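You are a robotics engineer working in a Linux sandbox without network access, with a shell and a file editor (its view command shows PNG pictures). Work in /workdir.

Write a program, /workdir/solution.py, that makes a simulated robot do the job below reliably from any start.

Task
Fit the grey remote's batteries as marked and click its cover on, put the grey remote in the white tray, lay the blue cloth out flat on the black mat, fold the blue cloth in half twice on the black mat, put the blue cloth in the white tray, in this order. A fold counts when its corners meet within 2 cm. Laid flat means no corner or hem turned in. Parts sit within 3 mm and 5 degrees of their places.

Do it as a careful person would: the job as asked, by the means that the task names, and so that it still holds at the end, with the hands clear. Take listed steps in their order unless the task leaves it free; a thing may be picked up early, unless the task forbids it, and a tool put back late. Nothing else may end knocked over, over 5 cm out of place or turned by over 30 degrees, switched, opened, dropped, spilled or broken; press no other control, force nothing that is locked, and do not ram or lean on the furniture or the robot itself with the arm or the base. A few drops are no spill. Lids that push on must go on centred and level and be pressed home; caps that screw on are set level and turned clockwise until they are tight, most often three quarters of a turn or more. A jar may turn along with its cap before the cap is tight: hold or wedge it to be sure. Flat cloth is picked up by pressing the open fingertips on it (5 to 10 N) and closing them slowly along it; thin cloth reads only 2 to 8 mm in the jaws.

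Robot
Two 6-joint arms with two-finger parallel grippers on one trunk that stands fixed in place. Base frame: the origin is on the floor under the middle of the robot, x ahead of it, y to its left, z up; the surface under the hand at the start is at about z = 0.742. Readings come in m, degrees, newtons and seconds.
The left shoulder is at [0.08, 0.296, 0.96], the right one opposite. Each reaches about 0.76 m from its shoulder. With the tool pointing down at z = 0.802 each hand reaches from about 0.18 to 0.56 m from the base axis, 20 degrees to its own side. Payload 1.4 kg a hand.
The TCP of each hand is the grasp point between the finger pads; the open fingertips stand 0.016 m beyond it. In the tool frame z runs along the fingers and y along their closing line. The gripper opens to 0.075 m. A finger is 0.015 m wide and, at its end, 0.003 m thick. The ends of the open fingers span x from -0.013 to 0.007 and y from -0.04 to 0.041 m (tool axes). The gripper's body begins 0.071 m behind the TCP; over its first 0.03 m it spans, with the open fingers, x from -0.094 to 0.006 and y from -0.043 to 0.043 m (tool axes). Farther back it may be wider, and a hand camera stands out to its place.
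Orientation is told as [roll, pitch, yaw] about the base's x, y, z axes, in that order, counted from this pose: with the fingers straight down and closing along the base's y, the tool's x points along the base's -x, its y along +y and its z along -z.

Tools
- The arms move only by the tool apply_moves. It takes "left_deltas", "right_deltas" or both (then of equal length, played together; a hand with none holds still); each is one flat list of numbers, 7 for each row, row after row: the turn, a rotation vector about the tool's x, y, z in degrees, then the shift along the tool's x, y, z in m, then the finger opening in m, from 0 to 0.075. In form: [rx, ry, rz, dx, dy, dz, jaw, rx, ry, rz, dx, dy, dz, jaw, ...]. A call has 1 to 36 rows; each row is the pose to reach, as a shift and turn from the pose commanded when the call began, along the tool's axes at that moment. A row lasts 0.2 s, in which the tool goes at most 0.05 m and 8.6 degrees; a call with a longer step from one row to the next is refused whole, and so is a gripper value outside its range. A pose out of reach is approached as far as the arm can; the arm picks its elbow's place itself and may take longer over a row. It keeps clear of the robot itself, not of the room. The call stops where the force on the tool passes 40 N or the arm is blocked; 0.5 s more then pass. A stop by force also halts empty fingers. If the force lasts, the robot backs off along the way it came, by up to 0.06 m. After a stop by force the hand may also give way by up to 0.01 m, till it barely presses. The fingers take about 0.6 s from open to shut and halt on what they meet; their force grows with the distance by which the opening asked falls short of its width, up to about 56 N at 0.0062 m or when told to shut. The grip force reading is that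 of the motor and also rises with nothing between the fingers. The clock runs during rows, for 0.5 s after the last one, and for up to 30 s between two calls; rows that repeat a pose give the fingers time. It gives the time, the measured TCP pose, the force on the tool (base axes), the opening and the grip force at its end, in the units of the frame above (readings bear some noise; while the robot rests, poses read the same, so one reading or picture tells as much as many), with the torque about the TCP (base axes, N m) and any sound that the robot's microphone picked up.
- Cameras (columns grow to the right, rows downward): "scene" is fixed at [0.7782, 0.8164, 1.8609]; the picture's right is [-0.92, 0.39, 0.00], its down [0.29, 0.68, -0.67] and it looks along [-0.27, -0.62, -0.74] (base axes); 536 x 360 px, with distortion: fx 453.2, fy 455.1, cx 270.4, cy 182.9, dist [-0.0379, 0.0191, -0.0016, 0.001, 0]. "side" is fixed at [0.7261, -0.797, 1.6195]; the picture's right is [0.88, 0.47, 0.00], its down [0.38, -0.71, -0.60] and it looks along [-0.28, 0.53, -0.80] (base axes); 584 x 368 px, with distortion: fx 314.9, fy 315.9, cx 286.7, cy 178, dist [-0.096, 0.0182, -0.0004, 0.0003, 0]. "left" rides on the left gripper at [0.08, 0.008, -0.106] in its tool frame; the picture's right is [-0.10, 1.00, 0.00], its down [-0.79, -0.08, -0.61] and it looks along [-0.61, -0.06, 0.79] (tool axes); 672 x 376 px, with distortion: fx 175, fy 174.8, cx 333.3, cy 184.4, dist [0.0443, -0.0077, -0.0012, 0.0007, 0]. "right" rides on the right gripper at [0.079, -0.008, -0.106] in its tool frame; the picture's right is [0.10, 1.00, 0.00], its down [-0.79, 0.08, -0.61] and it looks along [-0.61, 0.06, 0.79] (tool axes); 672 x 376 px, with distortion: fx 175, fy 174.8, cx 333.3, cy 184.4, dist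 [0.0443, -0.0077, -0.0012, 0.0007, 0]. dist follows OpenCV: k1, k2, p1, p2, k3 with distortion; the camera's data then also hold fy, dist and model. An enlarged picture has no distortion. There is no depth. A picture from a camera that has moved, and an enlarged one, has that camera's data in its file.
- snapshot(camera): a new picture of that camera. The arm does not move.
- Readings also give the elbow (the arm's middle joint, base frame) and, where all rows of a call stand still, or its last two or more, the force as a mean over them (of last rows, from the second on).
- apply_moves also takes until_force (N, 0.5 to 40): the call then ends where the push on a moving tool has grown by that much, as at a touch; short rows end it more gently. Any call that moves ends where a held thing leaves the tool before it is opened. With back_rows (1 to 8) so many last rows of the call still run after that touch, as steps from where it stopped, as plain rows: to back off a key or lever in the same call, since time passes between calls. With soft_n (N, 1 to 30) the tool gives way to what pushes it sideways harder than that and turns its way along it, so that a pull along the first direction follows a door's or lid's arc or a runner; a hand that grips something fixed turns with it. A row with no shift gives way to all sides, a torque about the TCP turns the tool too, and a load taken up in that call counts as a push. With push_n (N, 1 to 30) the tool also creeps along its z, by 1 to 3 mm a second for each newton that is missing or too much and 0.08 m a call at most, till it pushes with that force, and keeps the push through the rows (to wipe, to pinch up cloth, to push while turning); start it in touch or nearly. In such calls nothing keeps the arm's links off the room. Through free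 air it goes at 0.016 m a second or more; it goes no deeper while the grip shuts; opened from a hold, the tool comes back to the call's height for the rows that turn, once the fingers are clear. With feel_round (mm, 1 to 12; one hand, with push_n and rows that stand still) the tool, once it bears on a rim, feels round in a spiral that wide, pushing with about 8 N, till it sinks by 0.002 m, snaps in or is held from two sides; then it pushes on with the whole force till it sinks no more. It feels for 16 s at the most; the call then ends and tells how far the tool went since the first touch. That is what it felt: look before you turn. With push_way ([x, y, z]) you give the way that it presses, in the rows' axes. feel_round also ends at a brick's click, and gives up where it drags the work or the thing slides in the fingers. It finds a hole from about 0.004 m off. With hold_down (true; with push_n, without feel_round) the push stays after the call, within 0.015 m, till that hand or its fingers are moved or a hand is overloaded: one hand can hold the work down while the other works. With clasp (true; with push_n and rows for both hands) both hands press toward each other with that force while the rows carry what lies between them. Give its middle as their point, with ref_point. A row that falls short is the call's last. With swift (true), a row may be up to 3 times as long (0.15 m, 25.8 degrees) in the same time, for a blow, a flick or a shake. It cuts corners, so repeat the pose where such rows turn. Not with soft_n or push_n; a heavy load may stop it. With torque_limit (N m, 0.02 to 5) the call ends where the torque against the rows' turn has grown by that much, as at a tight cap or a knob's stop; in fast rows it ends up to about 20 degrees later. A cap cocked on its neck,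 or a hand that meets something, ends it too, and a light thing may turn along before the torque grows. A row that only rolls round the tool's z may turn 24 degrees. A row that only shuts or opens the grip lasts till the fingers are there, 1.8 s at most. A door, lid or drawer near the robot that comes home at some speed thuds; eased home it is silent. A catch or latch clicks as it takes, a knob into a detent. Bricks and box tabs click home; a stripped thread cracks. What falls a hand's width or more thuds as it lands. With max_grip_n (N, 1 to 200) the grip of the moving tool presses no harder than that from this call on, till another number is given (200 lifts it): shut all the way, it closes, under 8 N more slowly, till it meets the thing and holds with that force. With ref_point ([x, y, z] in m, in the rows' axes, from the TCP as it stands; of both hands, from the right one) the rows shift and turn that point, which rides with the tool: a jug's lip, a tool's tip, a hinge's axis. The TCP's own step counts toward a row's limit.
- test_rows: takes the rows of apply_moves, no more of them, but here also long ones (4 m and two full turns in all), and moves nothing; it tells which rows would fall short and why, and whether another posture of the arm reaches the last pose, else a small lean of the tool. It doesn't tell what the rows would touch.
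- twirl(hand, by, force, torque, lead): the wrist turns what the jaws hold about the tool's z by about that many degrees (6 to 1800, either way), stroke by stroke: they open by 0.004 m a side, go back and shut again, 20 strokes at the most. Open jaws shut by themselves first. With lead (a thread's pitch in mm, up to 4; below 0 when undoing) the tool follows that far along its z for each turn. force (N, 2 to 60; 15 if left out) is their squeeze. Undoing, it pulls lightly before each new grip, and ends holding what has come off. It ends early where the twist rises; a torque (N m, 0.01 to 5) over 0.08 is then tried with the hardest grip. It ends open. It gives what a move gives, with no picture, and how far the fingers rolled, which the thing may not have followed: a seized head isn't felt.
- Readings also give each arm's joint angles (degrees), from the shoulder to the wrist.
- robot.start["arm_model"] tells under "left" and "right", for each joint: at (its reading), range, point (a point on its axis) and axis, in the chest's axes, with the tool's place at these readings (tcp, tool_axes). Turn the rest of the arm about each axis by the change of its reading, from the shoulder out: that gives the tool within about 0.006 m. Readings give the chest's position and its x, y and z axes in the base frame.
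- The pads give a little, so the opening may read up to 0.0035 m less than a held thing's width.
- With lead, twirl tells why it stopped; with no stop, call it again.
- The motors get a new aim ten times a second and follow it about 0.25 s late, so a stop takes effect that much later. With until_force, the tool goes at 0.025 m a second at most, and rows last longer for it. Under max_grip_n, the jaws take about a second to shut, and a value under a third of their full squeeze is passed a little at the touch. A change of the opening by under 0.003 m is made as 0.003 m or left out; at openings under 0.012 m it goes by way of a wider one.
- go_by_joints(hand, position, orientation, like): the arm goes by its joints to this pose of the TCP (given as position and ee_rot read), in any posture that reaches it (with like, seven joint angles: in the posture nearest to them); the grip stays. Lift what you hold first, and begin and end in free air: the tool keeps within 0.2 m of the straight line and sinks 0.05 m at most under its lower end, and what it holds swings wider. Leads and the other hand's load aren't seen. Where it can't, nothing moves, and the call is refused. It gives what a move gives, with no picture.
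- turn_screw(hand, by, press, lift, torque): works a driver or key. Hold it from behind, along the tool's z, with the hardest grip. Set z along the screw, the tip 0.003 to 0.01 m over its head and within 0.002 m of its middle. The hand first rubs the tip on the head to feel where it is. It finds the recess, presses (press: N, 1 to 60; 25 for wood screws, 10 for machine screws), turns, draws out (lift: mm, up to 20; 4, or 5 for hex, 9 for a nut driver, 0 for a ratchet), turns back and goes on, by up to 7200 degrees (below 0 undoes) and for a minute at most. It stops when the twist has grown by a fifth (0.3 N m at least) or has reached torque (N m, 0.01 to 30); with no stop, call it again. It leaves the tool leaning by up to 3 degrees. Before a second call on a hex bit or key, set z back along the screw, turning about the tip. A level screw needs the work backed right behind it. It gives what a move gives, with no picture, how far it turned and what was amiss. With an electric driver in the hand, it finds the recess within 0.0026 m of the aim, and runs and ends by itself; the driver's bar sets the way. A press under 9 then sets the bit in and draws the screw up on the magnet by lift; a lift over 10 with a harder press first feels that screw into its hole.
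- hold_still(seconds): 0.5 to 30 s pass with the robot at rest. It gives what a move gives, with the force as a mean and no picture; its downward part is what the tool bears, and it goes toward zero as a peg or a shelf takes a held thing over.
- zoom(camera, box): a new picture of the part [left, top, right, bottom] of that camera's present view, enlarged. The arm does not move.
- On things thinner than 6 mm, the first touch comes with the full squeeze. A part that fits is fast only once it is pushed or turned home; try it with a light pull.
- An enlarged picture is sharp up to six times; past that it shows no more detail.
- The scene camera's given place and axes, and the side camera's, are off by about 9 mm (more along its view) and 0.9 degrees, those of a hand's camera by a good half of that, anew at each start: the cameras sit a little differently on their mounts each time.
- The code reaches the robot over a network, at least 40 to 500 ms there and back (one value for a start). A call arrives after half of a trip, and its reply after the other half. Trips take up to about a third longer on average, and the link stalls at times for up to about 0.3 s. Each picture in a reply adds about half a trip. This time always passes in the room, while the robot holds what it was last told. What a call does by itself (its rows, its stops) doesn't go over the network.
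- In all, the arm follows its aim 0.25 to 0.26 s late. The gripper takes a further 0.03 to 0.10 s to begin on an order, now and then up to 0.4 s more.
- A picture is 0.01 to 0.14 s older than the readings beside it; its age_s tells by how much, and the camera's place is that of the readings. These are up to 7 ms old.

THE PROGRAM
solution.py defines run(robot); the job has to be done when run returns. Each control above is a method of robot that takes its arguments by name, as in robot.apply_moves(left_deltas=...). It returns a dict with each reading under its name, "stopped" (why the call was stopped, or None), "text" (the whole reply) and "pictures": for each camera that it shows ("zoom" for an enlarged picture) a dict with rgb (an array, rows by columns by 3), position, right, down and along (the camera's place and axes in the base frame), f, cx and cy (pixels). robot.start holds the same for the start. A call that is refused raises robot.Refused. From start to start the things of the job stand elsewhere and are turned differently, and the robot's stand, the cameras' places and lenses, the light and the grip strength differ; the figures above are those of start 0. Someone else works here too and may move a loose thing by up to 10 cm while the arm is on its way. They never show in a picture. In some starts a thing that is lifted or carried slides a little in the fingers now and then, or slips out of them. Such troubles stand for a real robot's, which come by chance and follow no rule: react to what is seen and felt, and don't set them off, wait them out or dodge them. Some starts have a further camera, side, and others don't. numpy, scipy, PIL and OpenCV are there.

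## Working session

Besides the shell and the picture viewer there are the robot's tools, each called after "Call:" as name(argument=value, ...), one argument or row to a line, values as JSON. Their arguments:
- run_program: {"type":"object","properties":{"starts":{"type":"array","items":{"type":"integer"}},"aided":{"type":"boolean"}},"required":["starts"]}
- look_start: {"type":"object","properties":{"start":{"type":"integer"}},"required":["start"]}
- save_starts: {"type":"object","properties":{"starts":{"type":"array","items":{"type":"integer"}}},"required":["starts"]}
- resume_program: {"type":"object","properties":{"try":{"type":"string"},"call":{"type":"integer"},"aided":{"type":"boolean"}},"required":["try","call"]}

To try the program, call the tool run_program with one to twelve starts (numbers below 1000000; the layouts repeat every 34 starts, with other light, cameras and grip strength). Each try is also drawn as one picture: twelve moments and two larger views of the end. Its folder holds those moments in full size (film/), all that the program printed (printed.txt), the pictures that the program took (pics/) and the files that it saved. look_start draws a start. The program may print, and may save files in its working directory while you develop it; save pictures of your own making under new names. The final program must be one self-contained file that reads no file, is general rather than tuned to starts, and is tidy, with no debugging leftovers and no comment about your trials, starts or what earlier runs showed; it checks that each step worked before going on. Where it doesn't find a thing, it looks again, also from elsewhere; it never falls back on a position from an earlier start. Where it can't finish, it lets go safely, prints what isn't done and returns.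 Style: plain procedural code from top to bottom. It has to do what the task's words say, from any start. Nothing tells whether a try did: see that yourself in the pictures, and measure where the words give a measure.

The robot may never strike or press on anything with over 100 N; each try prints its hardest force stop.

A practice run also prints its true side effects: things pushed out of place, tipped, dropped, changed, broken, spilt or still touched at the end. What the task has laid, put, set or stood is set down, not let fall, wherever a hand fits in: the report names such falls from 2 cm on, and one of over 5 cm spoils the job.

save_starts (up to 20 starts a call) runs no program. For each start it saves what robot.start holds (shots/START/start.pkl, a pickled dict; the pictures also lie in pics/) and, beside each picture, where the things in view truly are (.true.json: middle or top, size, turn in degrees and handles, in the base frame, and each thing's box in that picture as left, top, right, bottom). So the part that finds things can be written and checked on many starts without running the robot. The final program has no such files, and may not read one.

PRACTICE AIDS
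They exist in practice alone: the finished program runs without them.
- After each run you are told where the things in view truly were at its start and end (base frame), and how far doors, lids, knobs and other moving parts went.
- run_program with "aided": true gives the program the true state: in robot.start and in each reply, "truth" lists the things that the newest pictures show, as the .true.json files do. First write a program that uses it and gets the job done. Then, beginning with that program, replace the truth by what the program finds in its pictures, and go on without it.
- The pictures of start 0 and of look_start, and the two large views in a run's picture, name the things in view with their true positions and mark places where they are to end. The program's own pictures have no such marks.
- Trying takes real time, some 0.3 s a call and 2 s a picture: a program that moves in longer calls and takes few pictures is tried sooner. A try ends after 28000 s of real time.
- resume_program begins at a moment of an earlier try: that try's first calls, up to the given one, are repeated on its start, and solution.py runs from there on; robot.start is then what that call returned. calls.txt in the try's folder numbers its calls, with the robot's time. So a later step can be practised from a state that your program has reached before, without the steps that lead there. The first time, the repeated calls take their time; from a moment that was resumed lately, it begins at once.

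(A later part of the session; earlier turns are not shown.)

```bash
cd /workdir && cat dev/c0.py dev/c1.py dev/e7.py dev/dbg.py
```

```text
CLOTH = 0.31
CELL = 0.002

def table_grid(centre, half, cell, z):
    steps = np.arange(-half, half, cell)
    return np.stack([*np.meshgrid(centre[0] + steps, centre[1] + steps), np.full((len(steps),) * 2, z)], -1)

def watch_pose(hand):
    point = np.array([0.29, np.clip(S.mat[1, 3] + 0.2 * SIDE[hand], -0.4, 0.4), 1.03])
    return reach_pose(hand, point, heading(place(S.mat) - point) * 0.7, 15)

def stand_back(hands=HANDS):
    for hand in hands:
        resync(hand)
    follow({hand: swing(hand, watch_pose(hand)) for hand in hands}, {hand: OPEN for hand in hands}, pause=2)

def survey(centre, half=0.3, tag=None):
    grid = table_grid(centre, half, CELL, MAT_Z + 0.002)
    rim = centre + box_corners((-half * 0.85, half * 0.85), (-half * 0.85, half * 0.85), (0,))
    views = [look_closely(name, rim) if name in S.fixed else look(name) for name in S.lens]
    if tag:
        pickle.dump((views, centre, half, tcorners() if truth('blue cloth') else None), open(tag + '.sv', 'wb'))
    cloth = footprint(views, grid)
    if tag: draw_survey(cloth, views, grid, tag)
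    return cloth

def footprint(views, grid):
    maps = np.array([sample(shades(view, 0.6).blue, project(view, grid)) for view in views])
    least = np.where(np.isnan(maps), 1, maps).min(0) * (np.isfinite(maps).sum(0) > 0)
    count, labels, stats, _ = cv2.connectedComponentsWithStats((least > 0.075).astype(np.uint8))
    mask = labels == 1 + stats[1:, 4].argmax()
    contour = max(cv2.findContours(mask.astype(np.uint8), cv2.RETR_EXTERNAL, cv2.CHAIN_APPROX_NONE)[0], key=len)[::-1, 0]
    rim = grid[contour[:, 1], contour[:, 0]]
    rim = (np.roll(rim, 1, 0) + 2 * rim + np.roll(rim, -1, 0)) / 4
    length = np.r_[0, np.cumsum(np.linalg.norm(np.diff(np.vstack([rim, rim[:1]]), axis=0), axis=1))]
    rim = np.column_stack([np.interp(np.arange(0, length[-1], CELL), length[:-1], rim[:, k], period=length[-1]) for k in range(3)])
    loose = (np.nan_to_num(maps).max(0) > 0.075) & ~mask
    return SimpleNamespace(mask=mask, rim=rim, grid=grid, loose=loose, area=mask.sum() * CELL ** 2 / CLOTH ** 2, middle=grid[mask].mean(0), tips=vertices(rim, grid, loose))

def vertices(rim, grid, loose):
    ahead, behind = unit(np.roll(rim, -10, 0) - rim), unit(np.roll(rim, 10, 0) - rim)
    bend = 180 - np.degrees(np.arctan2(np.cross(ahead, behind)[:, 2], (ahead * behind).sum(1))) % 360
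    found = []
    for k in np.flatnonzero(bend > 25):
        if bend[k] < np.take(bend, range(k - 10, k + 11), mode="wrap").max() or any(abs(k - v.index) < 5 for v in found):
            continue
        near, far = np.take(rim, [k + 4, k - 4], 0, mode="wrap"), np.take(rim, [k + 16, k - 16], 0, mode="wrap")
        sides = unit(far - near)
        angle = np.degrees(np.arccos(np.clip(sides[0] @ sides[1], -1, 1)))
        along = np.linalg.lstsq(np.column_stack([sides[0], -sides[1]]), near[1] - near[0], rcond=None)[0]
        apex = near[0] + along[0] * sides[0]
        raised = loose[np.linalg.norm(grid - rim[k], axis=-1) < 0.025].mean()
        found.append(SimpleNamespace(apex=apex, index=k, point=rim[k], inward=unit(ahead[k] + behind[k]), angle=angle, blunt=np.linalg.norm(apex - rim[k]), raised=raised))
    return found

def draw_survey(cloth, views, grid, tag):
    tops = [np.nan_to_num(np.stack([sample(v.rgb[..., k].astype(np.float32), project(v, grid)) for k in (2, 1, 0)], -1)).astype(np.uint8) for v in views]
    im = cv2.resize(tops[[v.name for v in views].index('scene')], None, fx=1.5, fy=1.5)
    px = lambda p: tuple(np.round((p[:2] - grid[0, 0, :2]) / CELL * 1.5).astype(int).tolist())
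    for p in cloth.rim[::2]: cv2.circle(im, px(p), 0, (255, 255, 255), -1)
    if truth('blue cloth'):
        for p in tcorners(): cv2.circle(im, px(p), 4, (0, 0, 255), 1)
    for k, v in enumerate(cloth.tips): cv2.circle(im, px(v.point), 2, (0, 255, 255), -1)
    im = np.ascontiguousarray(im.transpose(1, 0, 2)[::-1, ::-1])
    for k, v in enumerate(cloth.tips):
        x, y = px(v.point - 0.02 * v.inward); cv2.putText(im, str(k), (im.shape[1] - y - 4, im.shape[0] - x + 4), 0, 0.45, (0, 255, 255), 1)
    cv2.putText(im, '%.2f' % cloth.area, (5, im.shape[0] - 8), 0, 0.6, (255, 255, 255), 1)
    cv2.imwrite(tag + '.png', im)
    cv2.imwrite('v' + tag + '.png', np.hstack([t.transpose(1, 0, 2)[::-1, ::-1] for t in tops]))
    DBG(tag, 'area %.2f' % cloth.area, [(k, np.round(v.point[:2], 3).tolist(), round(v.angle), round(float(v.blunt) * 1000, 1), round(float(v.raised), 2)) for k, v in enumerate(cloth.tips)])

def reach_pose(hand, point, yaw=None, lean=0.0):
    azimuth = heading(point - SHOULDER[hand])
    yaw = azimuth + (0 if yaw is None else np.clip(wrap(yaw - azimuth), -100, 100))
    for coarse in np.arange(lean, 105, 6):
        if room(hand, by_tips(tool(point, yaw, coarse, azimuth))) > 6:
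            poses = (by_tips(tool(point, yaw, fine, azimuth)) for fine in np.arange(max(coarse - 5, lean), coarse + 0.1))
            return next(pose for pose in poses if room(hand, pose) > 6)
    raise Failed(f"the {hand} hand cannot reach {np.round(point, 3)}")

def tips(hand): return carry(aim(hand), [0, 0, TIP])
def hand_yaw(hand):
    pose = aim(hand)
    axis = np.cross(pose[:3, 2], -Z)
    upright = twist(unit(axis) * np.degrees(np.arccos(np.clip(-pose[2, 2], -1, 1)))) @ pose
    return heading(-upright[:3, 0])

def lead(routes, step=0.025, pause=0, jaws=None, **options):
    """Lead the fingertips of one hand or both through (point, yaw) stations, in step with each other."""
    last = {hand: (tips(hand), hand_yaw(hand)) for hand in routes}
    paths = {hand: [] for hand in routes}
    for stations in zip(*routes.values()):
        goal = {hand: (point, last[hand][1] if yaw is None else yaw) for hand, (point, yaw) in zip(routes, stations)}
        count = int(max(np.linalg.norm(goal[hand][0] - last[hand][0]) for hand in routes) / step) + 1
        for hand in routes:
            (a, yaw_a), (b, yaw_b) = last[hand], goal[hand]
            azimuth = heading(a - SHOULDER[hand])
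            turned = wrap(yaw_b - azimuth) - wrap(yaw_a - azimuth)
            paths[hand] += [joints_for(hand, reach_pose(hand, a + (b - a) * k / count, yaw_a + turned * k / count)) for k in range(1, count + 1)]
        last = goal
    return follow(paths, jaws, pause, **options)

def pinch_pose(hand, point, yaw, weight=0.3):
    best = None
    azimuth = heading(point - SHOULDER[hand])
    for trial in azimuth + np.arange(-100, 101, 10):
        for lean in range(0, 42, 3):
            pose = by_tips(tool(point, trial, lean))
            if room(hand, pose) > 5 and joints_for(hand, pose)[2] > 35:
                cost = lean + weight * abs(wrap(trial - yaw))
                if best is None or cost < best[0]: best = (cost, pose)
                break
    if best is None: raise Failed('no pinch pose')
    return best[1]

MARKS = []
def peek(hand, tag):
    if not tag: return
    v = look_closely(hand, carry(now(hand), box_corners((-0.035, 0.025), (-0.04, 0.04), (TIP,)))); keep(v, tag)
    im = v.rgb[..., ::-1].copy()
    for p in project(v, carry(now(hand), box_corners((0,), (-gap(hand) / 2, gap(hand) / 2), (TIP,)))): cv2.circle(im, tuple(np.round(p).astype(int).tolist()), 3, (0, 255, 255), -1)
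    for p in np.nan_to_num(project(v, np.array(MARKS))) if MARKS else []: cv2.circle(im, tuple(np.round(p).astype(int).tolist()), 3, (0, 0, 255), -1)
    cv2.imwrite(tag + '.png', im)

def pinch(hand, pose, opening=0.05, push=7, tag=None, lift=0.015):
    point = carry(pose, [0, 0, TIP]); yaw = heading(np.cross(pose[:3, 1], Z)); log = []
    off = lambda t: log.append((t, np.round((carry(now(hand), [0, 0, TIP]) - point) * 1000).tolist(), gap(hand), S.reading[hand + '_finger_force']))
    travel(hand, reach_pose(hand, point + 0.06 * Z, yaw), opening)
    go(hand, shift(0, 0, 0.006) @ pose, step=0.015, pause=1)
    go(hand, shift(0, 0, -0.003) @ pose, step=0.005, pause=1); off('touch'); peek(hand, tag and tag + 'a')
    play({hand: [S.command[hand]] * 3}, push_n=push)
    for _ in range(3):
        steps = [*np.arange(gap(hand) - 0.006, 0.008, -0.006), 0]
        if play({hand: [S.command[hand]] * len(steps)}, {hand: steps}, push_n=push, max_grip_n=200): break
    off('closed')
    grip(hand, 0, max_grip_n=45); off('firm'); peek(hand, tag and tag + 'b')
    lead({hand: [(tips(hand) + lift * Z, None)]}); resync(hand); off('lifted'); peek(hand, tag and tag + 'c')
    DBG('PINCH', hand, opening, log)
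    return gap(hand)

def pinch_vertex(hand, v, yaw, inset=0.02, **k):
    return pinch(hand, pinch_pose(hand, at_height(v.point + inset * v.inward, MAT_Z + 0.002), yaw), **k)

def pair(x, z, half, y=None, yaws=(None, None)):
    y = S.mat[1, 3] if y is None else y
    return {hand: (np.array([x, y + SIDE[hand] * half, z]), yaw) for hand, yaw in zip(HANDS, yaws)}

def lead_pair(*stations, **options):
    return lead({hand: [station[hand] for station in stations] for hand in HANDS}, **options)

def span(): return np.linalg.norm(carry(now('left'), [0, 0, TIP]) - carry(now('right'), [0, 0, TIP]))

def near(c,p): return min(c.tips,key=lambda v:np.linalg.norm(v.point[:2]-p))

def corner_spot(v, yaw, opening):
    hems = [way(heading(v.inward) + turn_) for turn_ in (-45, 45)]
    return at_height(v.apex + sum(hem * max(0.003 + opening / 2 * abs(hem @ way(yaw + 90)), 0.01) for hem in hems), MAT_Z + 0.002)

def pinch_corner(hand, v, yaw, opening=0.05, **k):
    MARKS[:] = [v.apex]
    pose = pinch_pose(hand, corner_spot(v, yaw, opening), yaw, 1.0)
    yaw = heading(np.cross(pose[:3, 1], Z))
    return pinch(hand, pinch_pose(hand, corner_spot(v, yaw, opening), yaw, 3.0), opening, **k)

def corner_near(hand, guess, outward, tag=None):
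    grid = table_grid(guess, 0.06, 0.001, MAT_Z + 0.002)
    view = look(hand)
    if tag: keep(view, tag)
    points = grid[sample(shades(view).blue, project(view, grid)) > 0.12]
    return points[np.argsort(points @ outward)[-5:]].mean(0)

def let_go(hands, jaw=0.035):
    play({h: [S.command[h]] * 3 for h in hands}, {h: jaw for h in hands})
    lead({h: [(tips(h) + 0.08 * Z, None)] for h in hands})

def get_corner(hand, v, yaw, **k):
    for opening in (0.05, 0.06, 0.07):
        if pinch_corner(hand, v, yaw, opening, **k) > 0.001: return True
        lead({hand: [(tips(hand) + 0.05 * Z, None)]}, jaws={hand: 0.075}, pause=2)
        v.apex = corner_near(hand, v.apex, -v.inward)
    raise Failed('no grip')

def raw(hand, rows, **options):
    deltas = [float(v) for step, jaw in rows for v in (*twist_of(step), *place(step), jaw)]
    reply = note(S.robot.apply_moves(**{hand + "_deltas": deltas}, **options))
    S.jaw[hand], S.command[hand], S.goal[hand] = rows[-1][1], S.motor[hand].copy(), S.link[hand].copy()
    S.unsure.add(hand)
    return not reply["stopped"]

def scoop(hand, edge, inward, opening=0.05, tilt=4, outside=0.008, pin=1.0, push=7, tag=None, lift=0.012):
    """Outer finger on the mat beyond the edge, inner finger on the cloth."""
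    azimuth = heading(edge - SHOULDER[hand])
    yaw = min((heading(inward) + 90, heading(inward) - 90), key=lambda a: abs(wrap(a - azimuth)))
    outer = at_height(edge - outside * inward, MAT_Z)
    for lean in range(0, 42, 3):
        pose = by_tips(shift(outer) @ twist(np.cross(inward, Z) * tilt) @ tool(inward * opening / 2, yaw, lean))
        if room(hand, pose) > 5 and joints_for(hand, pose)[2] > 35: break
    point = carry(pose, [0, 0, TIP]); log = []
    off = lambda t: log.append((t, np.round((carry(now(hand), [0, 0, TIP]) - point) * 1000).tolist(), gap(hand), S.reading[hand + '_finger_force']))
    travel(hand, reach_pose(hand, point + 0.06 * Z, yaw), opening)
    go(hand, shift(0, 0, 0.01) @ pose, step=0.015, pause=1)
    go(hand, shift(0, 0, -0.002) @ pose, step=0.005, pause=1); off('touch'); peek(hand, tag and tag + 'a')
    play({hand: [S.command[hand]] * 3}, push_n=push); off('push')
    local = pose[:3, :3].T @ inward
    for _ in range(3):
        start = gap(hand)
        if raw(hand, [(shift(local * pin * (start - jaw) / 2), jaw) for jaw in (*np.arange(start - 0.005, 0.008, -0.005), 0)], push_n=push, max_grip_n=50): break
    off('closed'); peek(hand, tag and tag + 'b')
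    lead({hand: [(tips(hand) + lift * Z, None)]}); resync(hand); off('lifted')
    DBG('SCOOP', hand, opening, tilt, pin, 'lean', lean, log)
    return pose

def spatula(hand, edge, inward, opening=0.025, tilt=45, depth=0.03, push=1.5, tag=None):
    azimuth = heading(edge - SHOULDER[hand])
    yaw = min((heading(inward) + 90, heading(inward) - 90), key=lambda a: abs(wrap(a - azimuth)))
    def at(along, up=0.0, jaw=opening):
        return by_tips(shift(at_height(edge + along * inward, MAT_Z + up)) @ twist(np.cross(inward, Z) * tilt) @ tool(inward * (jaw / 2 + 0.003), yaw))
    log = []
    off = lambda t, p: log.append((t, np.round((place(now(hand)) - place(p)) * 1000, 1).tolist(), gap(hand), S.reading[hand + '_finger_force'], S.reading[hand + '_contact_force']))
    travel(hand, at(-0.015, 0.05), opening)
    go(hand, at(-0.015, 0.006), step=0.015, pause=1); go(hand, at(-0.015, 0), step=0.004)
    play({hand: [bearing(hand, S.goal[hand], -push * Z)] * 2}); off('touch', at(-0.015)); peek(hand, tag and tag + 'a')
    path = line(hand, [at(depth)], 0.006); S.goal[hand] = path[-1]
    play({hand: [c + bearing(hand, q, push * (0.7 * inward - Z)) - q for c, q in zip(with_friction(hand, path), path)]}); off('slid', at(depth)); peek(hand, tag and tag + 'b')
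    jaws = [*np.arange(opening - 0.005, 0.004, -0.005), 0]
    follow({hand: [joints_for(hand, at(depth, 0, j)) for j in jaws]}, {hand: jaws}, max_grip_n=50); off('closed', at(depth, 0, 0))
    go(hand, at(depth, 0.05, 0), pause=1); off('lifted', at(depth, .05, 0)); peek(hand, tag and tag + 'c')
    DBG('SPAT', hand, opening, tilt, log)
    return at

def nip(hand, pose, opening, force=8, slide=np.zeros(3), tag=None, lift=0.05):
    point = carry(pose, [0, 0, TIP]); log = []
    off = lambda t: log.append((t, np.round((carry(now(hand), [0, 0, TIP]) - point) * 1000).tolist(), round(gap(hand)*1000,1), S.reading[hand + '_finger_force']))
    travel(hand, shift(0, 0, 0.05) @ pose, opening)
    go(hand, shift(0, 0, 0.01) @ pose, step=0.012, pause=1); settle(hand, shift(0, 0, 0.01) @ pose, 0.0015, 3)
    go(hand, shift(0, 0, -0.003) @ pose, step=0.004, pause=1); off('touch'); peek(hand, tag and tag + 'a')
    press(hand, force); off('press')
    base = S.command[hand].copy()
    for _ in range(3):
        jaws = [*np.arange(gap(hand) - 0.005, 0.008, -0.005), 0]
        if play({hand: [base + joints_for(hand, shift(slide * (1 - jaw / opening)) @ pose) - joints_for(hand, pose) for jaw in jaws]}, {hand: jaws}, max_grip_n=200): break
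    off('closed'); peek(hand, tag and tag + 'b')
    grip(hand, 0, max_grip_n=45); press(hand, 0)
    lead({hand: [(tips(hand) + lift * Z, None)]}, pause=2); resync(hand); off('lifted'); peek(hand, tag and tag + 'c')
    DBG('NIP', hand, opening, log)
@guard
def run(robot):
    load_state(robot,'/workdir/runs/020_start1/half.pkl',244); S.tint={n:np.ones(3,np.float32) for n in S.lens}; look('scene')
    m=place(S.mat);c=survey(m,tag='s0');tcloth()
    for h,p,inward,t in(('right',[.2,-.3],45,'p'),('left',[.2,.3],-45,'q')):
        v=near(c,p);pt=at_height(v.apex+.026*way(inward),MAT_Z)
        nip(h,by_tips(tool(pt,inward)),.068,tag=t);tcloth()
        lead({h:[(pt+.006*Z,None)]});let_go([h]);stand_back([h]);shot(t+'d','scene',c.middle,.2);tcloth()
# ---- development helpers
import pickle, time, os, sys, traceback
np.set_printoptions(precision=4,suppress=True,linewidth=170)
T0=time.time()
def DBG(*a):
    with open('log.txt','a') as f: print('[%5.0f|%4.0f]'%(S.reading['t'],time.time()-T0),*a,file=f)
def save_state(name):
    pickle.dump({k:v for k,v in S.__dict__.items() if k not in('robot',)},open(name+'.pkl','wb'))
    DBG('STATE',name,'call',S.robot.calls)
class Spy:
    def __init__(s,robot,calls=0): s.r=robot;s.calls=calls;s.start=robot.start;s.Refused=robot.Refused;s.last=robot.start;s.truth={}; s.keep(robot.start)
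    def keep(s,r):
        for n in {t['name'] for t in r.get('truth',[])}: s.truth[n]=[t for t in r['truth'] if t['name']==n]
    def __getattr__(s,n):
        def f(**k):
            s.calls+=1;r=getattr(s.r,n)(**k);s.last=r;s.keep(r)
            if n not in('snapshot','zoom','test_rows'):
                ex=[l for l in r['text'].split('\n') if not l.startswith(('t:','left_','right_','chest','left joints','right joints','stops so far'))]
                if ex: DBG('   >> call',s.calls,ex)
            return r
        return f
def load_state(robot,path,calls):
    S.__dict__.update(pickle.load(open(path,'rb')));S.robot=Spy(robot,calls)
def truth(name): return S.robot.truth.get(name)
def show(h,tag=''):
    a,n=aim(h),now(h);r=S.reading
    DBG(tag,h,'p',place(n),'err',np.round((place(n)-place(a))*1000,1),np.round(twist_of(n@inv(a)),1),'F',r[h+'_contact_force'],'gap',gap(h),r[h+'_finger_force'],'q',np.round(S.motor[h]))
def keep(view,name):
    pickle.dump(view,open(name+'.view','wb'));cv2.imwrite(name+'.png',view.rgb[...,::-1]);return view
def guard(f):
    def run(robot):
        try: f(robot)
        except Exception: DBG(traceback.format_exc())
    return run
def W(p):
    m=truth('black mat')[0]['top']; return carry(S.mat@turn(2,wrap(-yaw_of(S.mat),90)+yaw_of(S.mat))@shift(-np.array(m)),p)
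def tcorners(): return W(np.array(truth('blue cloth')[0]['own_corners']))
def tcloth(tag=''):
    c=truth('blue cloth')[0];DBG(tag,'cloth',np.round(tcorners(),3).tolist(),'open',c['lies_open'],'top',c['top_z'])
def shot(name,cam,centre,half=0.22):
    v=look_closely(cam,np.array(centre)+box_corners(*[(-half*.7,half*.7)]*3));return keep(v,name)
def overlay(view,things,name=None):
    im=view.rgb[...,::-1].copy()
    for pose,pieces in things:
        for piece in pieces:
            for p in silhouette(view,pose,piece,4)[1]:
                if np.isfinite(p).all(): cv2.circle(im,tuple(np.round(p).astype(int).tolist()),0,(0,255,255),-1)
    if name: cv2.imwrite(name+'.png',im)
    return im
NK=[0]
def keep_fit(view,things):
    NK[0]+=1;overlay(view,[(p,THINGS[n].pieces) for p,n in things],'f%02d'%NK[0])
    pickle.dump((SimpleNamespace(**{k:v for k,v in view.__dict__.items() if k!='shades'}),things),open('f%02d.view'%NK[0],'wb'))
def tparts():
    look('scene');r=truth('grey remote')[0];R=shift(r['centre'])@turn(2,r['yaw']+180)@shift(0,0,-.011)
    DBG('TRUE',[(n[:3],np.round(carry(inv(R),t['centre'])*1000).tolist(),round(wrap(t['yaw']-r['yaw']+180)),t['tilt']) for n in('red battery','battery cover') for t in truth(n) or []])
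def save_state(name):
    pickle.dump({k:v for k,v in S.__dict__.items() if k not in('robot','views')},open(name+'.pkl','wb'))
    DBG('STATE',name,'call',S.robot.calls)
def rec(tag,goal):
    h=S.load.hand;DBG('  ',tag,np.round(place(inv(S.place['remote']@shift(place(goal)))@now(h)@S.load.held)*1000,1),S.reading[h+'_contact_force'])
def tparts():
    if not S.robot.truth: return
    look('scene');r=truth('grey remote')[0];R=shift(r['centre'])@turn(2,r['yaw']+180)@shift(0,0,-.011)
    DBG('TRUE',[(n[:3],np.round(carry(inv(R),t['centre'])*1000).tolist(),round(wrap(t['yaw']-r['yaw']+180)),t['tilt']) for n in('red battery','battery cover') for t in truth(n) or []])
```

```bash
cd /workdir && cat src/50_remote.py
```

```text
# ---------------------------------------------------------------- picking and placing

# For each thing: the pieces that are fitted, the half size, how far a first guess may be off, the scores from which it
# counts as spotted and as made out, the fingertips' height in its frame, its width in the jaws, their opening and squeeze.
THINGS = {
    "remote": SimpleNamespace(pieces=REMOTE, half=(0.085, 0.024), spread=(4, 4, 3, 0.7, 0.7, 4), score=0.8, share=0.4,
                              tips=0.006, width=0.048, opening=0.064, squeeze=45),
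    "cover": SimpleNamespace(pieces=COVER, half=(0.031, 0.024), spread=(4, 4, 3, 1, 1, 4), score=0.62, share=0.6,
                             tips=0.0035, width=0.048, opening=0.06, squeeze=35),
    "battery": SimpleNamespace(pieces=BATTERY, half=(0.025, 0.008), spread=(4, 4, 4, 0.01, 8, 8), score=0.3, share=0.65,
                               tips=-0.0035, width=0.0143, opening=0.026, squeeze=30),
    "tray": SimpleNamespace(pieces=TRAY, half=(0.155, 0.105), spread=(15, 15, 1, 0.2, 0.2, 5), score=0.45, share=0.3)}
CARRY = 0.036  # things are carried this high above the table
WIDE = (0.007, 0.004, 0.002, 0.001, 0.0006)  # the reaches of a fit that starts from a rough guess
TILT = 9  # a part goes into the remote one end first, at this angle


def vantage_poses(hand):
    """Places from which a hand's camera sees its side of the table, the strip along the robot's platform included."""
    side = SIDE[hand]
    poses = [tool([x, side * y, z], side * yaw, lean) for x, y, z, yaw, lean in (
        (0.34, 0.38, 0.98, -80, 0), (0.37, 0.1, 0.98, 65, 0), (0.3, 0.2, 1.0, -10, 15), (0.4, 0.4, 0.98, 100, 5), (0.38, 0.02, 0.96, -60, 15))]
    return [pose for pose in poses if room(hand, pose) > 1]


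def table_cells(views):
    """The cells of the green top and of the mat, without the neighbouring tables."""
    grid = np.dstack([TABLE, np.full(TABLE.shape[:2], TABLE_Z)])
    green = sum(np.nan_to_num(sample(shades_of(view).green, project(view, grid))) > 0.06 for view in views) > 0
    green = cv2.morphologyEx(green.astype(np.uint8), cv2.MORPH_OPEN, np.ones((5, 5))) | within(S.mat, 0.22, 0.22)
    _, labels, stats, _ = cv2.connectedComponentsWithStats(green)
    inside = carry(inv(S.mat), grid[labels == 1 + stats[1:, 4].argmax()])
    low, high = np.percentile(inside, 0.3, axis=0), np.percentile(inside, 99.7, axis=0)
    return within(S.mat @ shift((low + high) / 2), *(high - low)[:2] / 2)


def look_over(side=1):
    """Pictures of the mat and of the table to its left (1) or right (-1) from all cameras, as the arms stand."""
    area = box_corners((0.17, 0.7), (S.mat[1, 3] - 0.25 * side, S.mat[1, 3] + 0.55 * side), [TABLE_Z])
    return [look_closely(name, area) for name in S.fixed] + [look(hand) for hand in HANDS]


def spot(name, views):
    if name == "tray":
        return spot_tray(views, S.table & ~within(S.mat, 0.2, 0.2))
    if name == "cover":
        return spot_cover(views, S.table, S.place["remote"])
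    if name == "battery":
        return spot_battery(views, S.table, [S.place["remote"] @ seat(slot) for slot in S.filled if slot])
    return spot_remote(views, S.table)


def search(hand, name):
    """Find a thing on the table, looking from more and more places."""
    for each in HANDS:
        rise(each, 0.86)
    park(OTHER[hand])
    views = []
    for pose in vantage_poses(hand):
        travel(hand, pose, pause=2)
        views = views + look_over(SIDE[hand])
        for trial in (views, views[-2:]):
            pose, score = spot(name, trial)
            DBG('search', name, np.round(place(pose), 3), round(yaw_of(pose)), round(score, 2))
            if score > THINGS[name].score:
                S.place[name], S.views = pose, trial
                return pose
    raise Failed(f"the {name} was not found")


def frame_of(name, pose, margin=0.012):
    half_x, half_y = np.add(THINGS[name].half, margin)
    return carry(pose, box_corners((-half_x, half_x), (-half_y, half_y), (0, 0.015)))


def upright(pose, up):
    """A battery's pose rolled about its axis so that its z is nearest to `up`."""
    local = pose[:3, :3].T @ up
    return pose @ turn(0, np.degrees(np.arctan2(-local[1], local[2])))


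def make_out(name, view, pose):
    """The pose of a lying thing that fits the picture best, and the share of its edges that agree with it."""
    thing, fits = THINGS[name], []
    for guess in [pose] + [pose @ shift(sum(SLEEVE), 0, 0) @ turn(2, 180)] * (name == "battery"):
        guess = line_up([view], thing.pieces, guess, 0.012, (-6, -3, 0, 3, 6))
        fits.append(fit_pose([view], thing.pieces, guess, thing.spread, WIDE))
    if name == "remote":
        fits.append(fit_pose([view], thing.pieces, fit_pose([view], [LABEL], guess, thing.spread, WIDE)[0], thing.spread, WIDE[2:]))
    DBG('  fit', name, [round(float(f[1]), 2) for f in fits])
    return max(fits, key=lambda fit: fit[1] + (0.6 * cap_shows(view, fit[0]) if name == "battery" else 0))


def first(options, complaint):
    for option in options:
        return option
    raise Failed(complaint)


def can_lower(hand, pose):
    return all(reachable(hand, shift(0, 0, up) @ pose) for up in (0, 0.025, 0.05))


def grasps(hand, name, pose):
    """The poses from which the hand can take a thing, the plainest first."""
    thing, found = THINGS[name], []
    for flip, pitch, roll in box_corners((0, 180), range(-36, 37, 6), range(-24, 25, 8) if name == "battery" else [0]):
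        lift = 0.006 * abs(np.sin(np.radians(pitch))) + 0.005 * abs(np.sin(np.radians(roll)))
        grasp = pose @ shift(-0.004 if name == "remote" else 0, 0, 0) @ turn(0, roll) @ shift(0, 0, thing.tips + lift)
        grasp = grasp @ by_tips(tool([0, 0, 0], flip, pitch))
        q = joints_for(hand, grasp)
        if not np.isnan(q).any():
            found.append((abs(pitch) + 0.8 * abs(roll) + 0.03 * abs(q[5]) + 0.5 * max(40 - q[2], 0), grasp))
    found.sort(key=lambda entry: entry[0])
    return (grasp for _, grasp in found if can_lower(hand, grasp))


def in_hand(name, grasp, pose):
    held = inv(grasp) @ pose
    return upright(held, -Z) if name == "battery" else held


def plan(hand, name, pose, goals):
    """A grasp of the thing at `pose` with which the hand can also set it at one of the goals, and that goal."""
    for grasp in grasps(hand, name, pose) if len(goals) else ():
        for goal in goals:
            down = goal @ inv(in_hand(name, grasp, pose))
            label_in_view = name != "cover" or down[:3, 0] @ S.place["remote"][:3, 0] < 0
            tilts = [0] if name == "remote" else [0, TILT, -TILT]
            if label_in_view and all(can_lower(hand, down @ turn(1, tilt)) for tilt in tilts):
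                return grasp, goal
    return None, None


def look_pose(hand, grasp, back, height):
    """A pose above a grasp from which the camera has a clear sight of the thing."""
    pose = shift(0, 0, height) @ grasp @ shift(back, 0, 0)
    pose = shift(max(0.2 - place(pose @ mount(hand))[0], 0), 0, 0) @ pose
    inward = unit(at_height(SHOULDER[hand] - place(pose), 0))
    options = (shift(k * inward) @ pose for k in (0, 0.015, -0.015, 0.03, -0.03, 0.05, -0.05))
    return first((option for option in options if reachable(hand, option, 2)), f"the {hand} hand cannot look there")


def sight(hand, name, goals=()):
    """Go over a thing and measure its pose closely, searching anew if it is no longer where it was seen."""
    for _ in range(3):
        pose = search(hand, name) if S.place.get(name) is None else S.place[name]
        grasp = plan(hand, name, pose, goals)[0]
        if grasp is None:
            grasp = first(grasps(hand, name, pose), f"the {hand} hand cannot take the {name}")
        rise(hand, 0.8)
        glide(hand, look_pose(hand, grasp, 0.03 if name == "remote" else 0, 0.055), THINGS[name].opening, pause=2)
        view = look_closely(hand, frame_of(name, pose))
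        pose, share = make_out(name, view, pose)
        keep_fit(view, [(pose, name)])
        S.place[name] = pose if share > THINGS[name].share else None
        if S.place[name] is not None:
            return view
    raise Failed(f"the {name} could not be made out closely")


def holds(hand, name):
    return THINGS[name].width - 0.005 < gap(hand) < THINGS[name].width + 0.003


def pick(hand, name, grasp):
    """Take up the thing that has just been sighted."""
    thing, pose = THINGS[name], S.place[name]
    S.place[name] = None
    glide(hand, shift(0, 0, 0.035) @ grasp)
    go(hand, shift(0, 0, 0.018) @ grasp, step=0.01, pause=1)
    settle(hand, shift(0, 0, 0.018) @ grasp, 0.0015, 3)
    view = look_closely(hand, frame_of(name, pose))
    again, share = fit_pose([view], thing.pieces, pose, np.multiply(thing.spread, 0.4))
    keep_fit(view, [(again, name)]); DBG('  again', np.round(place(inv(pose) @ again) * 1000, 1), round(share, 2))
    in_sight = np.isfinite(sample(shades_of(view).light, project(view, frame_of(name, pose, -0.004)))).mean() > 0.7
    if in_sight and share < thing.share / 2:
        raise Failed(f"the {name} has moved")
    go(hand, grasp, step=0.006, pause=1)
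    settle(hand, grasp, 0.0018, 2); show(hand, 'at grasp')
    if place(now(hand))[2] - grasp[2, 3] > 0.0035:
        raise Failed(f"a finger landed on something beside the {name}")
    grip(hand, 0, 1, max_grip_n=thing.squeeze)
    held = inv(now(hand)) @ pose
    held[1, 3] = 0
    S.load = SimpleNamespace(hand=hand, name=name, held=upright(held, -Z) if name == "battery" else held, back=now(hand))
    if not (holds(hand, name) and go(hand, shift(0, 0, CARRY) @ aim(hand), step=0.012) and holds(hand, name)):
        raise Failed(f"the {name} did not come up in the fingers")


def check_load():
    if not holds(S.load.hand, S.load.name):
        raise Failed(f"the {S.load.name} slipped out of the fingers")


def release(wider=0.01):
    hand, S.load, width = S.load.hand, None, THINGS[S.load.name].width
    grip(hand, width + wider, 1)
    rise(hand, 0.8)
    resync(hand)


def put_down(goal):
    """Carry the held thing to a place, see how it lies in the fingers by now, and set it down."""
    load = S.load
    glide(load.hand, shift(0, 0, CARRY) @ goal @ inv(load.held), pause=1)
    check_load()
    pose = now(load.hand) @ load.held
    view = look_closely(load.hand, frame_of(load.name, pose))
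    pose, share = fit_pose([view], THINGS[load.name].pieces, pose, (5, 0.5, 2, 0.3, 3, 0.7), WIDE)
    keep_fit(view, [(pose, load.name)]); DBG('  slid', np.round(place(inv(load.held) @ inv(now(load.hand)) @ pose) * 1000, 1))
    if share > THINGS[load.name].share / 2 and load.name != "battery":
        load.held = inv(now(load.hand)) @ pose
    down = goal @ inv(load.held)
    go(load.hand, shift(0, 0, 0.026) @ down, shift(0, 0, -0.002) @ down, step=0.008, pause=1); show(load.hand, 'put down')
    check_load()
    S.place[load.name] = goal
    release()


def recover():
    """After a mishap: take what is still held back to where it came from, let go and lift the hands clear."""
    load = S.load
    if load and holds(load.hand, load.name):
        try:
            rise(load.hand, load.back[2, 3] - TIP + CARRY)
            glide(load.hand, shift(0, 0, CARRY) @ load.back)
            go(load.hand, load.back, step=0.008, pause=1)
        except Failed as trouble:
            print(trouble)
    if load:
        release()
    for hand in HANDS:
        rise(hand, 0.84)


def attempt(step, *arguments, tries=5):
    """Do a step, starting it afresh after each mishap."""
    for _ in range(tries):
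        try:
            return step(*arguments)
        except Failed as trouble:
            print(f"{trouble}; trying again"); DBG('MISHAP', trouble)
            recover()
    raise Failed(f"too many mishaps")


def work_spots(name):
    """Free places on the mat for a thing, lying across the left arm's reach, the handiest first."""
    taken = overhead(S.views, MAT_Z + 0.006)[3] < -0.3
    taken &= within(S.mat, 0.2, 0.2) & ~within(S.place[name], *np.add(THINGS[name].half, 0.02))
    if name != "remote" and S.place.get("remote") is not None:
        taken |= within(S.place["remote"], 0.095, 0.035)
    taken = np.insert(TABLE[cv2.erode(taken.astype(np.uint8), np.ones((3, 3))) > 0], 2, 0, 1)
    half, spots = np.array(THINGS[name].half), []
    for x, y, turned in box_corners(*[np.arange(-0.18, 0.19, 0.02)] * 2, (-110, -90, -70, 70, 90, 110)):
        point = carry(S.mat, [x, y, 0.007 if name == "battery" else 0])
        pose = shift(point) @ turn(2, heading(point - SHOULDER["left"]) + turned)
        if np.abs(carry(inv(S.mat), frame_of(name, pose, 0.008))[:, :2]).max() < MAT_SIZE / 2:
            spots.append((np.hypot(point[0] - 0.36, point[1] - 0.02) + 0.001 * abs(abs(turned) - 90), pose))
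    spots.sort(key=lambda entry: entry[0])
    return [pose for _, pose in spots[:400] if not (np.abs(carry(inv(pose), taken)[:, :2]) < half + 0.025).all(1).any()][:30]


def move_to_mat(hand, name):
    """Move the thing that has just been sighted to a handy place on the mat."""
    grasp, goal = plan(hand, name, S.place[name], work_spots(name))
    if grasp is None:
        raise Failed(f"there is no free place for the {name}")
    pick(hand, name, grasp)
    put_down(goal)


def fetch(hand, name, goals):
    """Take a thing up so that it can be set at one of the goals, shifting it to a handier place first if need be."""
    for _ in range(2):
        sight(hand, name, goals)
        grasp, goal = plan(hand, name, S.place[name], goals)
        if grasp is not None:
            pick(hand, name, grasp)
            return goal
        move_to_mat(hand, name)
    raise Failed(f"the {name} cannot be taken in a fitting way")


# ---------------------------------------------------------------- the remote

def seat(slot):
    """A battery's place in the slot (1 or -1), turned as that slot's marks say."""
    return shift(BAY, slot * SLOT, SEAT) @ turn(2, 0 if S.marks[slot] > 0 else 180)


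def handy(remote):
    """Whether the remote lies wholly on the mat, with room for the left hand to work on it from either end."""
    on_mat = np.abs(carry(inv(S.mat), frame_of("remote", remote, 0))[:, :2]).max() < MAT_SIZE / 2
    bay = remote @ shift(BAY, 0, 0.03)
    return on_mat and all(can_lower("left", bay @ tool([0, 0, 0], flip)) for flip in (0, 180))


def ready_remote():
    """Sight the remote and, if it doesn't lie handy, move it."""
    view = sight("left", "remote")
    if not handy(S.place["remote"]):
        move_to_mat("left", "remote")
        view = sight("left", "remote")
    return view


def read_slots():
    """Read the way round that each slot's drawing asks for, looking from more places till it is plain."""
    view = ready_remote()
    S.marks = {1: 0.0, -1: 0.0}
    for flip, back in ((0, 0), (180, 0), (0, 0.03), (180, 0.03), (0, -0.03)):
        for slot in S.marks:
            S.marks[slot] += read_marks(view, S.place["remote"], slot)
        DBG('marks', S.marks)
        if min(np.abs(list(S.marks.values()))) > 0.12:
            return
        glide("left", look_pose("left", S.place["remote"] @ tool([BAY, 0, 0.025], flip), back, 0.04), pause=2)
        view = look_closely("left", frame_of("remote", S.place["remote"]))
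        S.place["remote"], _ = make_out("remote", view, S.place["remote"])
    raise Failed("the marks in the remote could not be read")


def without(view, name, pose):
    """The same view, with what a held thing hides left out."""
    mask = np.zeros(view.rgb.shape[:2], np.uint8)
    half_x, half_y = THINGS[name].half
    cover_up(mask, view, carry(pose, box_corners((-half_x, half_x), (-half_y, half_y), (-0.006, 0.006) if name == "battery" else (0, 0.012))))
    seen = SimpleNamespace(pale=np.where(cv2.dilate(mask, np.ones((5, 5))), np.nan, shades_of(view).pale))
    return SimpleNamespace(pose=view.pose, lens=view.lens, shades=seen)


def look_past_load():
    """Pictures of the held part and the remote under it: one with the part, and all of them without it."""
    load, remote = S.load, S.place["remote"]
    part = now(load.hand) @ load.held
    frames = [np.vstack([frame_of(load.name, part, 0.005), carry(remote, box_corners((0.005, 0.09), (-0.025, 0.025), [0.015]))])]
    if load.name == "cover":
        frames.append(carry(remote, box_corners((-0.06, 0.01), (-0.02, 0.02), [0.022])))
    views = [look_closely(load.hand, frame) for frame in frames]
    return views[0], [without(view, load.name, part) for view in views]


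def locate_remote(views, guess, reach):
    """The remote's pose under the held part. The cover hides the bay, so there the label leads."""
    spread = (2, 2, 1.5, 0.3, 0.3, 1.5)
    if S.load.name == "cover":
        guess, _ = fit_pose(views, [LABEL], line_up(views, [LABEL], guess, reach, (-3, 0, 3)), spread)
        return fit_pose(views, OPEN_REMOTE, guess, spread, (0.0012, 0.0006))
    return fit_pose(views, OPEN_REMOTE, line_up(views, OPEN_REMOTE, guess, reach, (-3, 0, 3)), spread, (0.002, 0.001, 0.0006))


def measure_both(goal):
    """Measure the held part and the remote under it in the same picture."""
    load = S.load
    check_load()
    view, bare = look_past_load()
    part, share = fit_pose([view], THINGS[load.name].pieces, now(load.hand) @ load.held, (3, 0.5, 1, 0.3, 2, 1), WIDE)
    remote, agreed = locate_remote(bare, S.place["remote"], 0.006)
    keep_fit(view, [(part, load.name), (remote, 'remote')])
    DBG('  over remote', np.round(place(inv(S.place['remote']) @ remote) * 1000, 1), round(agreed, 2), 'held', np.round(place(inv(now(load.hand)) @ part) * 1000, 1), round(share, 2))
    if share < 0.28 or agreed < 0.35:
        S.place["remote"] = None
        raise Failed(f"the {load.name} or the remote is not where it should be")
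    load.held, S.place["remote"] = in_hand(load.name, now(load.hand), part), remote


def over(goal, along, height, tilt):
    """The tool pose that holds the load near its place on the remote, with the end toward the remote's +x tilted down."""
    middle = shift(place(goal))
    return S.place["remote"] @ shift(along, 0, height) @ middle @ turn(1, tilt) @ inv(middle) @ goal @ inv(S.load.held)


def snapped():
    return any("snap" in sound or "click" in sound for sound in S.heard)


def lay_in(goal, short, force):
    """Dip one end of the held part into the bay, slide it up to the bay's end, level it, press on it and let go."""
    hand = S.load.hand
    glide(hand, over(goal, -short, 0.036, 0))
    go(hand, over(goal, -short, 0.028, TILT), step=0.008, pause=1)
    measure_both(goal)
    go(hand, over(goal, -short, 0.019, TILT), step=0.005, pause=1)
    settle(hand, over(goal, -short, 0.019, TILT), 0.0008, 4)
    S.heard.clear()
    go(hand, over(goal, -short, 0.0105, TILT), step=0.003, pause=1); rec('dipped', goal)
    go(hand, over(goal, 0.003, 0.0105, TILT), step=0.002); rec('slid', goal)
    go(hand, *(over(goal, 0.003 + 0.002 * k, 0.0105 - 0.006 * k, TILT * (1 - k)) for k in np.linspace(0.2, 1, 5))); rec('level', goal)
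    go(hand, over(goal, 0.003, -0.003, 0), step=0.002, pause=1); rec('down', goal)
    press(hand, force)
    press(hand, 0); rec('pressed %d' % force, goal)
    release(0.005)


def thumb(point, opening, force):
    """Press on a point of the remote with the fingertips."""
    poses = [S.place["remote"] @ shift(point) @ by_tips(tool([0, 0, 0], flip)) @ shift(0.003, 0, 0) for flip in (0, 180)]
    pose = min(poses, key=lambda pose: np.linalg.norm(twist_of(inv(aim("left")) @ pose)) + 999 * (not can_lower("left", pose)))
    glide("left", shift(0, 0, 0.03) @ pose, opening)
    go("left", shift(0, 0, 0.012) @ pose, step=0.006, pause=1)
    settle("left", shift(0, 0, 0.012) @ pose, 0.001, 4)
    go("left", shift(0, 0, -0.004) @ pose, step=0.003, pause=1); show("left", 'thumb')
    press("left", force); show("left", 'pressing')
    press("left", 0)
    rise("left", 0.8)
    resync("left")


def laid_at(view, name, goal):
    """The pose of a part that was laid into the remote, or None, and how far its ends are from their places, in mm."""
    there, pieces = S.place["remote"] @ goal, THINGS[name].pieces
    spread = (1, 1, 4, 0.01, 3, 2) if name == "battery" else (2, 3, 3, 2, 3, 2)
    guesses = [line_up([view], pieces, shift(0, 0, up) @ there, 0.004) for up in (0, 0.006)]
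    pose, share = max((fit_pose([view], pieces, guess, spread, WIDE[2:]) for guess in guesses), key=lambda fit: fit[1])
    ends = np.outer((-1, 1), X) * THINGS[name].half[0]
    off = 1000 * np.abs(carry(inv(there) @ pose, ends) - ends).max(0)
    keep_fit(view, [(pose, name), (S.place["remote"], 'remote')]); DBG('  fitted', name, np.round(place(inv(there) @ pose) * 1000, 1), np.round(off, 1), round(share, 2), snapped()); tparts()
    return pose if share > 0.3 else None, off


def fit_part(name, slot):
    """Lay a battery into its slot (1 or -1) or the cover on the bay (0), and press it till it has clicked home."""
    goals, short, force, top, opening = (([seat(slot)], 0.0035, 8, SEAT + RADIUS, 0.005) if slot else
                                         ([LID, LID @ turn(2, 180)], 0.006, 18, 0.022, 0.025))
    if S.place.get("remote") is None:
        ready_remote()
    if slot not in S.filled:
        goal = fetch("left", name, [S.place["remote"] @ goal for goal in goals])
        lay_in(inv(S.place["remote"]) @ goal, short, force)
        S.filled.append(slot)
    for presses in range(4):
        pose, off = laid_at(ready_remote(), name, goals[0])
        looks_home = pose is not None and (off[1] if slot and snapped() else off.max()) < 2.5
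        if looks_home and presses >= (1 if snapped() else 3):
            return
        if presses == 3 or not snapped() and (pose is None or off[1] > 3 or off[2] > 12 - 4 * min(presses, 1)):
            break
        thumb([BAY, slot * SLOT, top], opening, 20 + 2 * presses)
    if not snapped():
        S.filled.remove(slot)
        S.place[name] = pose
    raise Failed(f"the {name} is not home")


def see_tray(guess):
    """The tray's pose as the cameras now show it, with its x toward the end that is nearer to the right arm."""
    views = look_over(-1)
    guesses = [guess, spot("tray", views)[0]]
    tray, share = max((fit_pose(views, TRAY, guess, THINGS["tray"].spread, (0.025, 0.012, 0.006)) for guess in guesses), key=lambda fit: fit[1])
    keep_fit(views[-1], [(tray, 'tray')]); DBG('tray', place(tray), yaw_of(tray), share)
    if share < THINGS["tray"].share:
        raise Failed("the tray could not be made out")
    S.place["tray"] = tray if tray[:3, 0] @ (SHOULDER["right"] - place(tray)) > 0 else tray @ turn(2, 180)
    return S.place["tray"]


def find_tray():
    """Spot the tray and fit its outline from above."""
    tray = search("right", "tray")
    reach = unit(at_height(place(tray) - SHOULDER["right"], 0))
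    options = (tool(at_height(place(tray) - reach * back, z), heading(reach), 5) for back in (0.03, 0.06, 0.1, 0.14) for z in (1.0, 0.95))
    travel("right", first((pose for pose in options if reachable("right", pose)), "the tray is out of reach"), pause=2)
    return see_tray(tray)


def tray_has_moved():
    before = S.place["tray"]
    corners = frame_of("tray", before), frame_of("tray", see_tray(before))
    return np.linalg.norm(corners[0][:, None] - corners[1], axis=2).min(1).max() > 0.016


def stow_remote():
    """Set the remote across one end of the tray, the near one if the arm can."""
    tray = find_tray()
    goals = [tray @ shift(along, 0, 0.004) @ turn(2, yaw) for along in (0.103, 0.09, -0.103, 0.075, -0.08) for yaw in (90, -90)]
    for goals in (goals[:2], goals[:6], goals):
        if S.place.get("remote") is None:
            search("right", "remote")
        if plan("right", "remote", S.place["remote"], goals)[0] is not None:
            break
    goal = fetch("right", "remote", goals)
    glide("right", shift(0, 0, CARRY) @ goal @ inv(S.load.held), pause=1)
    if tray_has_moved():
        raise Failed("the tray has moved")
    put_down(goal)
    sight("right", "remote")
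    inside = carry(inv(see_tray(tray)), frame_of("remote", S.place["remote"], 0))
    DBG('in tray', np.round(inside[::2], 3).tolist())
    if (np.abs(inside) > [0.155, 0.105, 0.03]).any():
        raise Failed("the remote does not lie in the tray")
```

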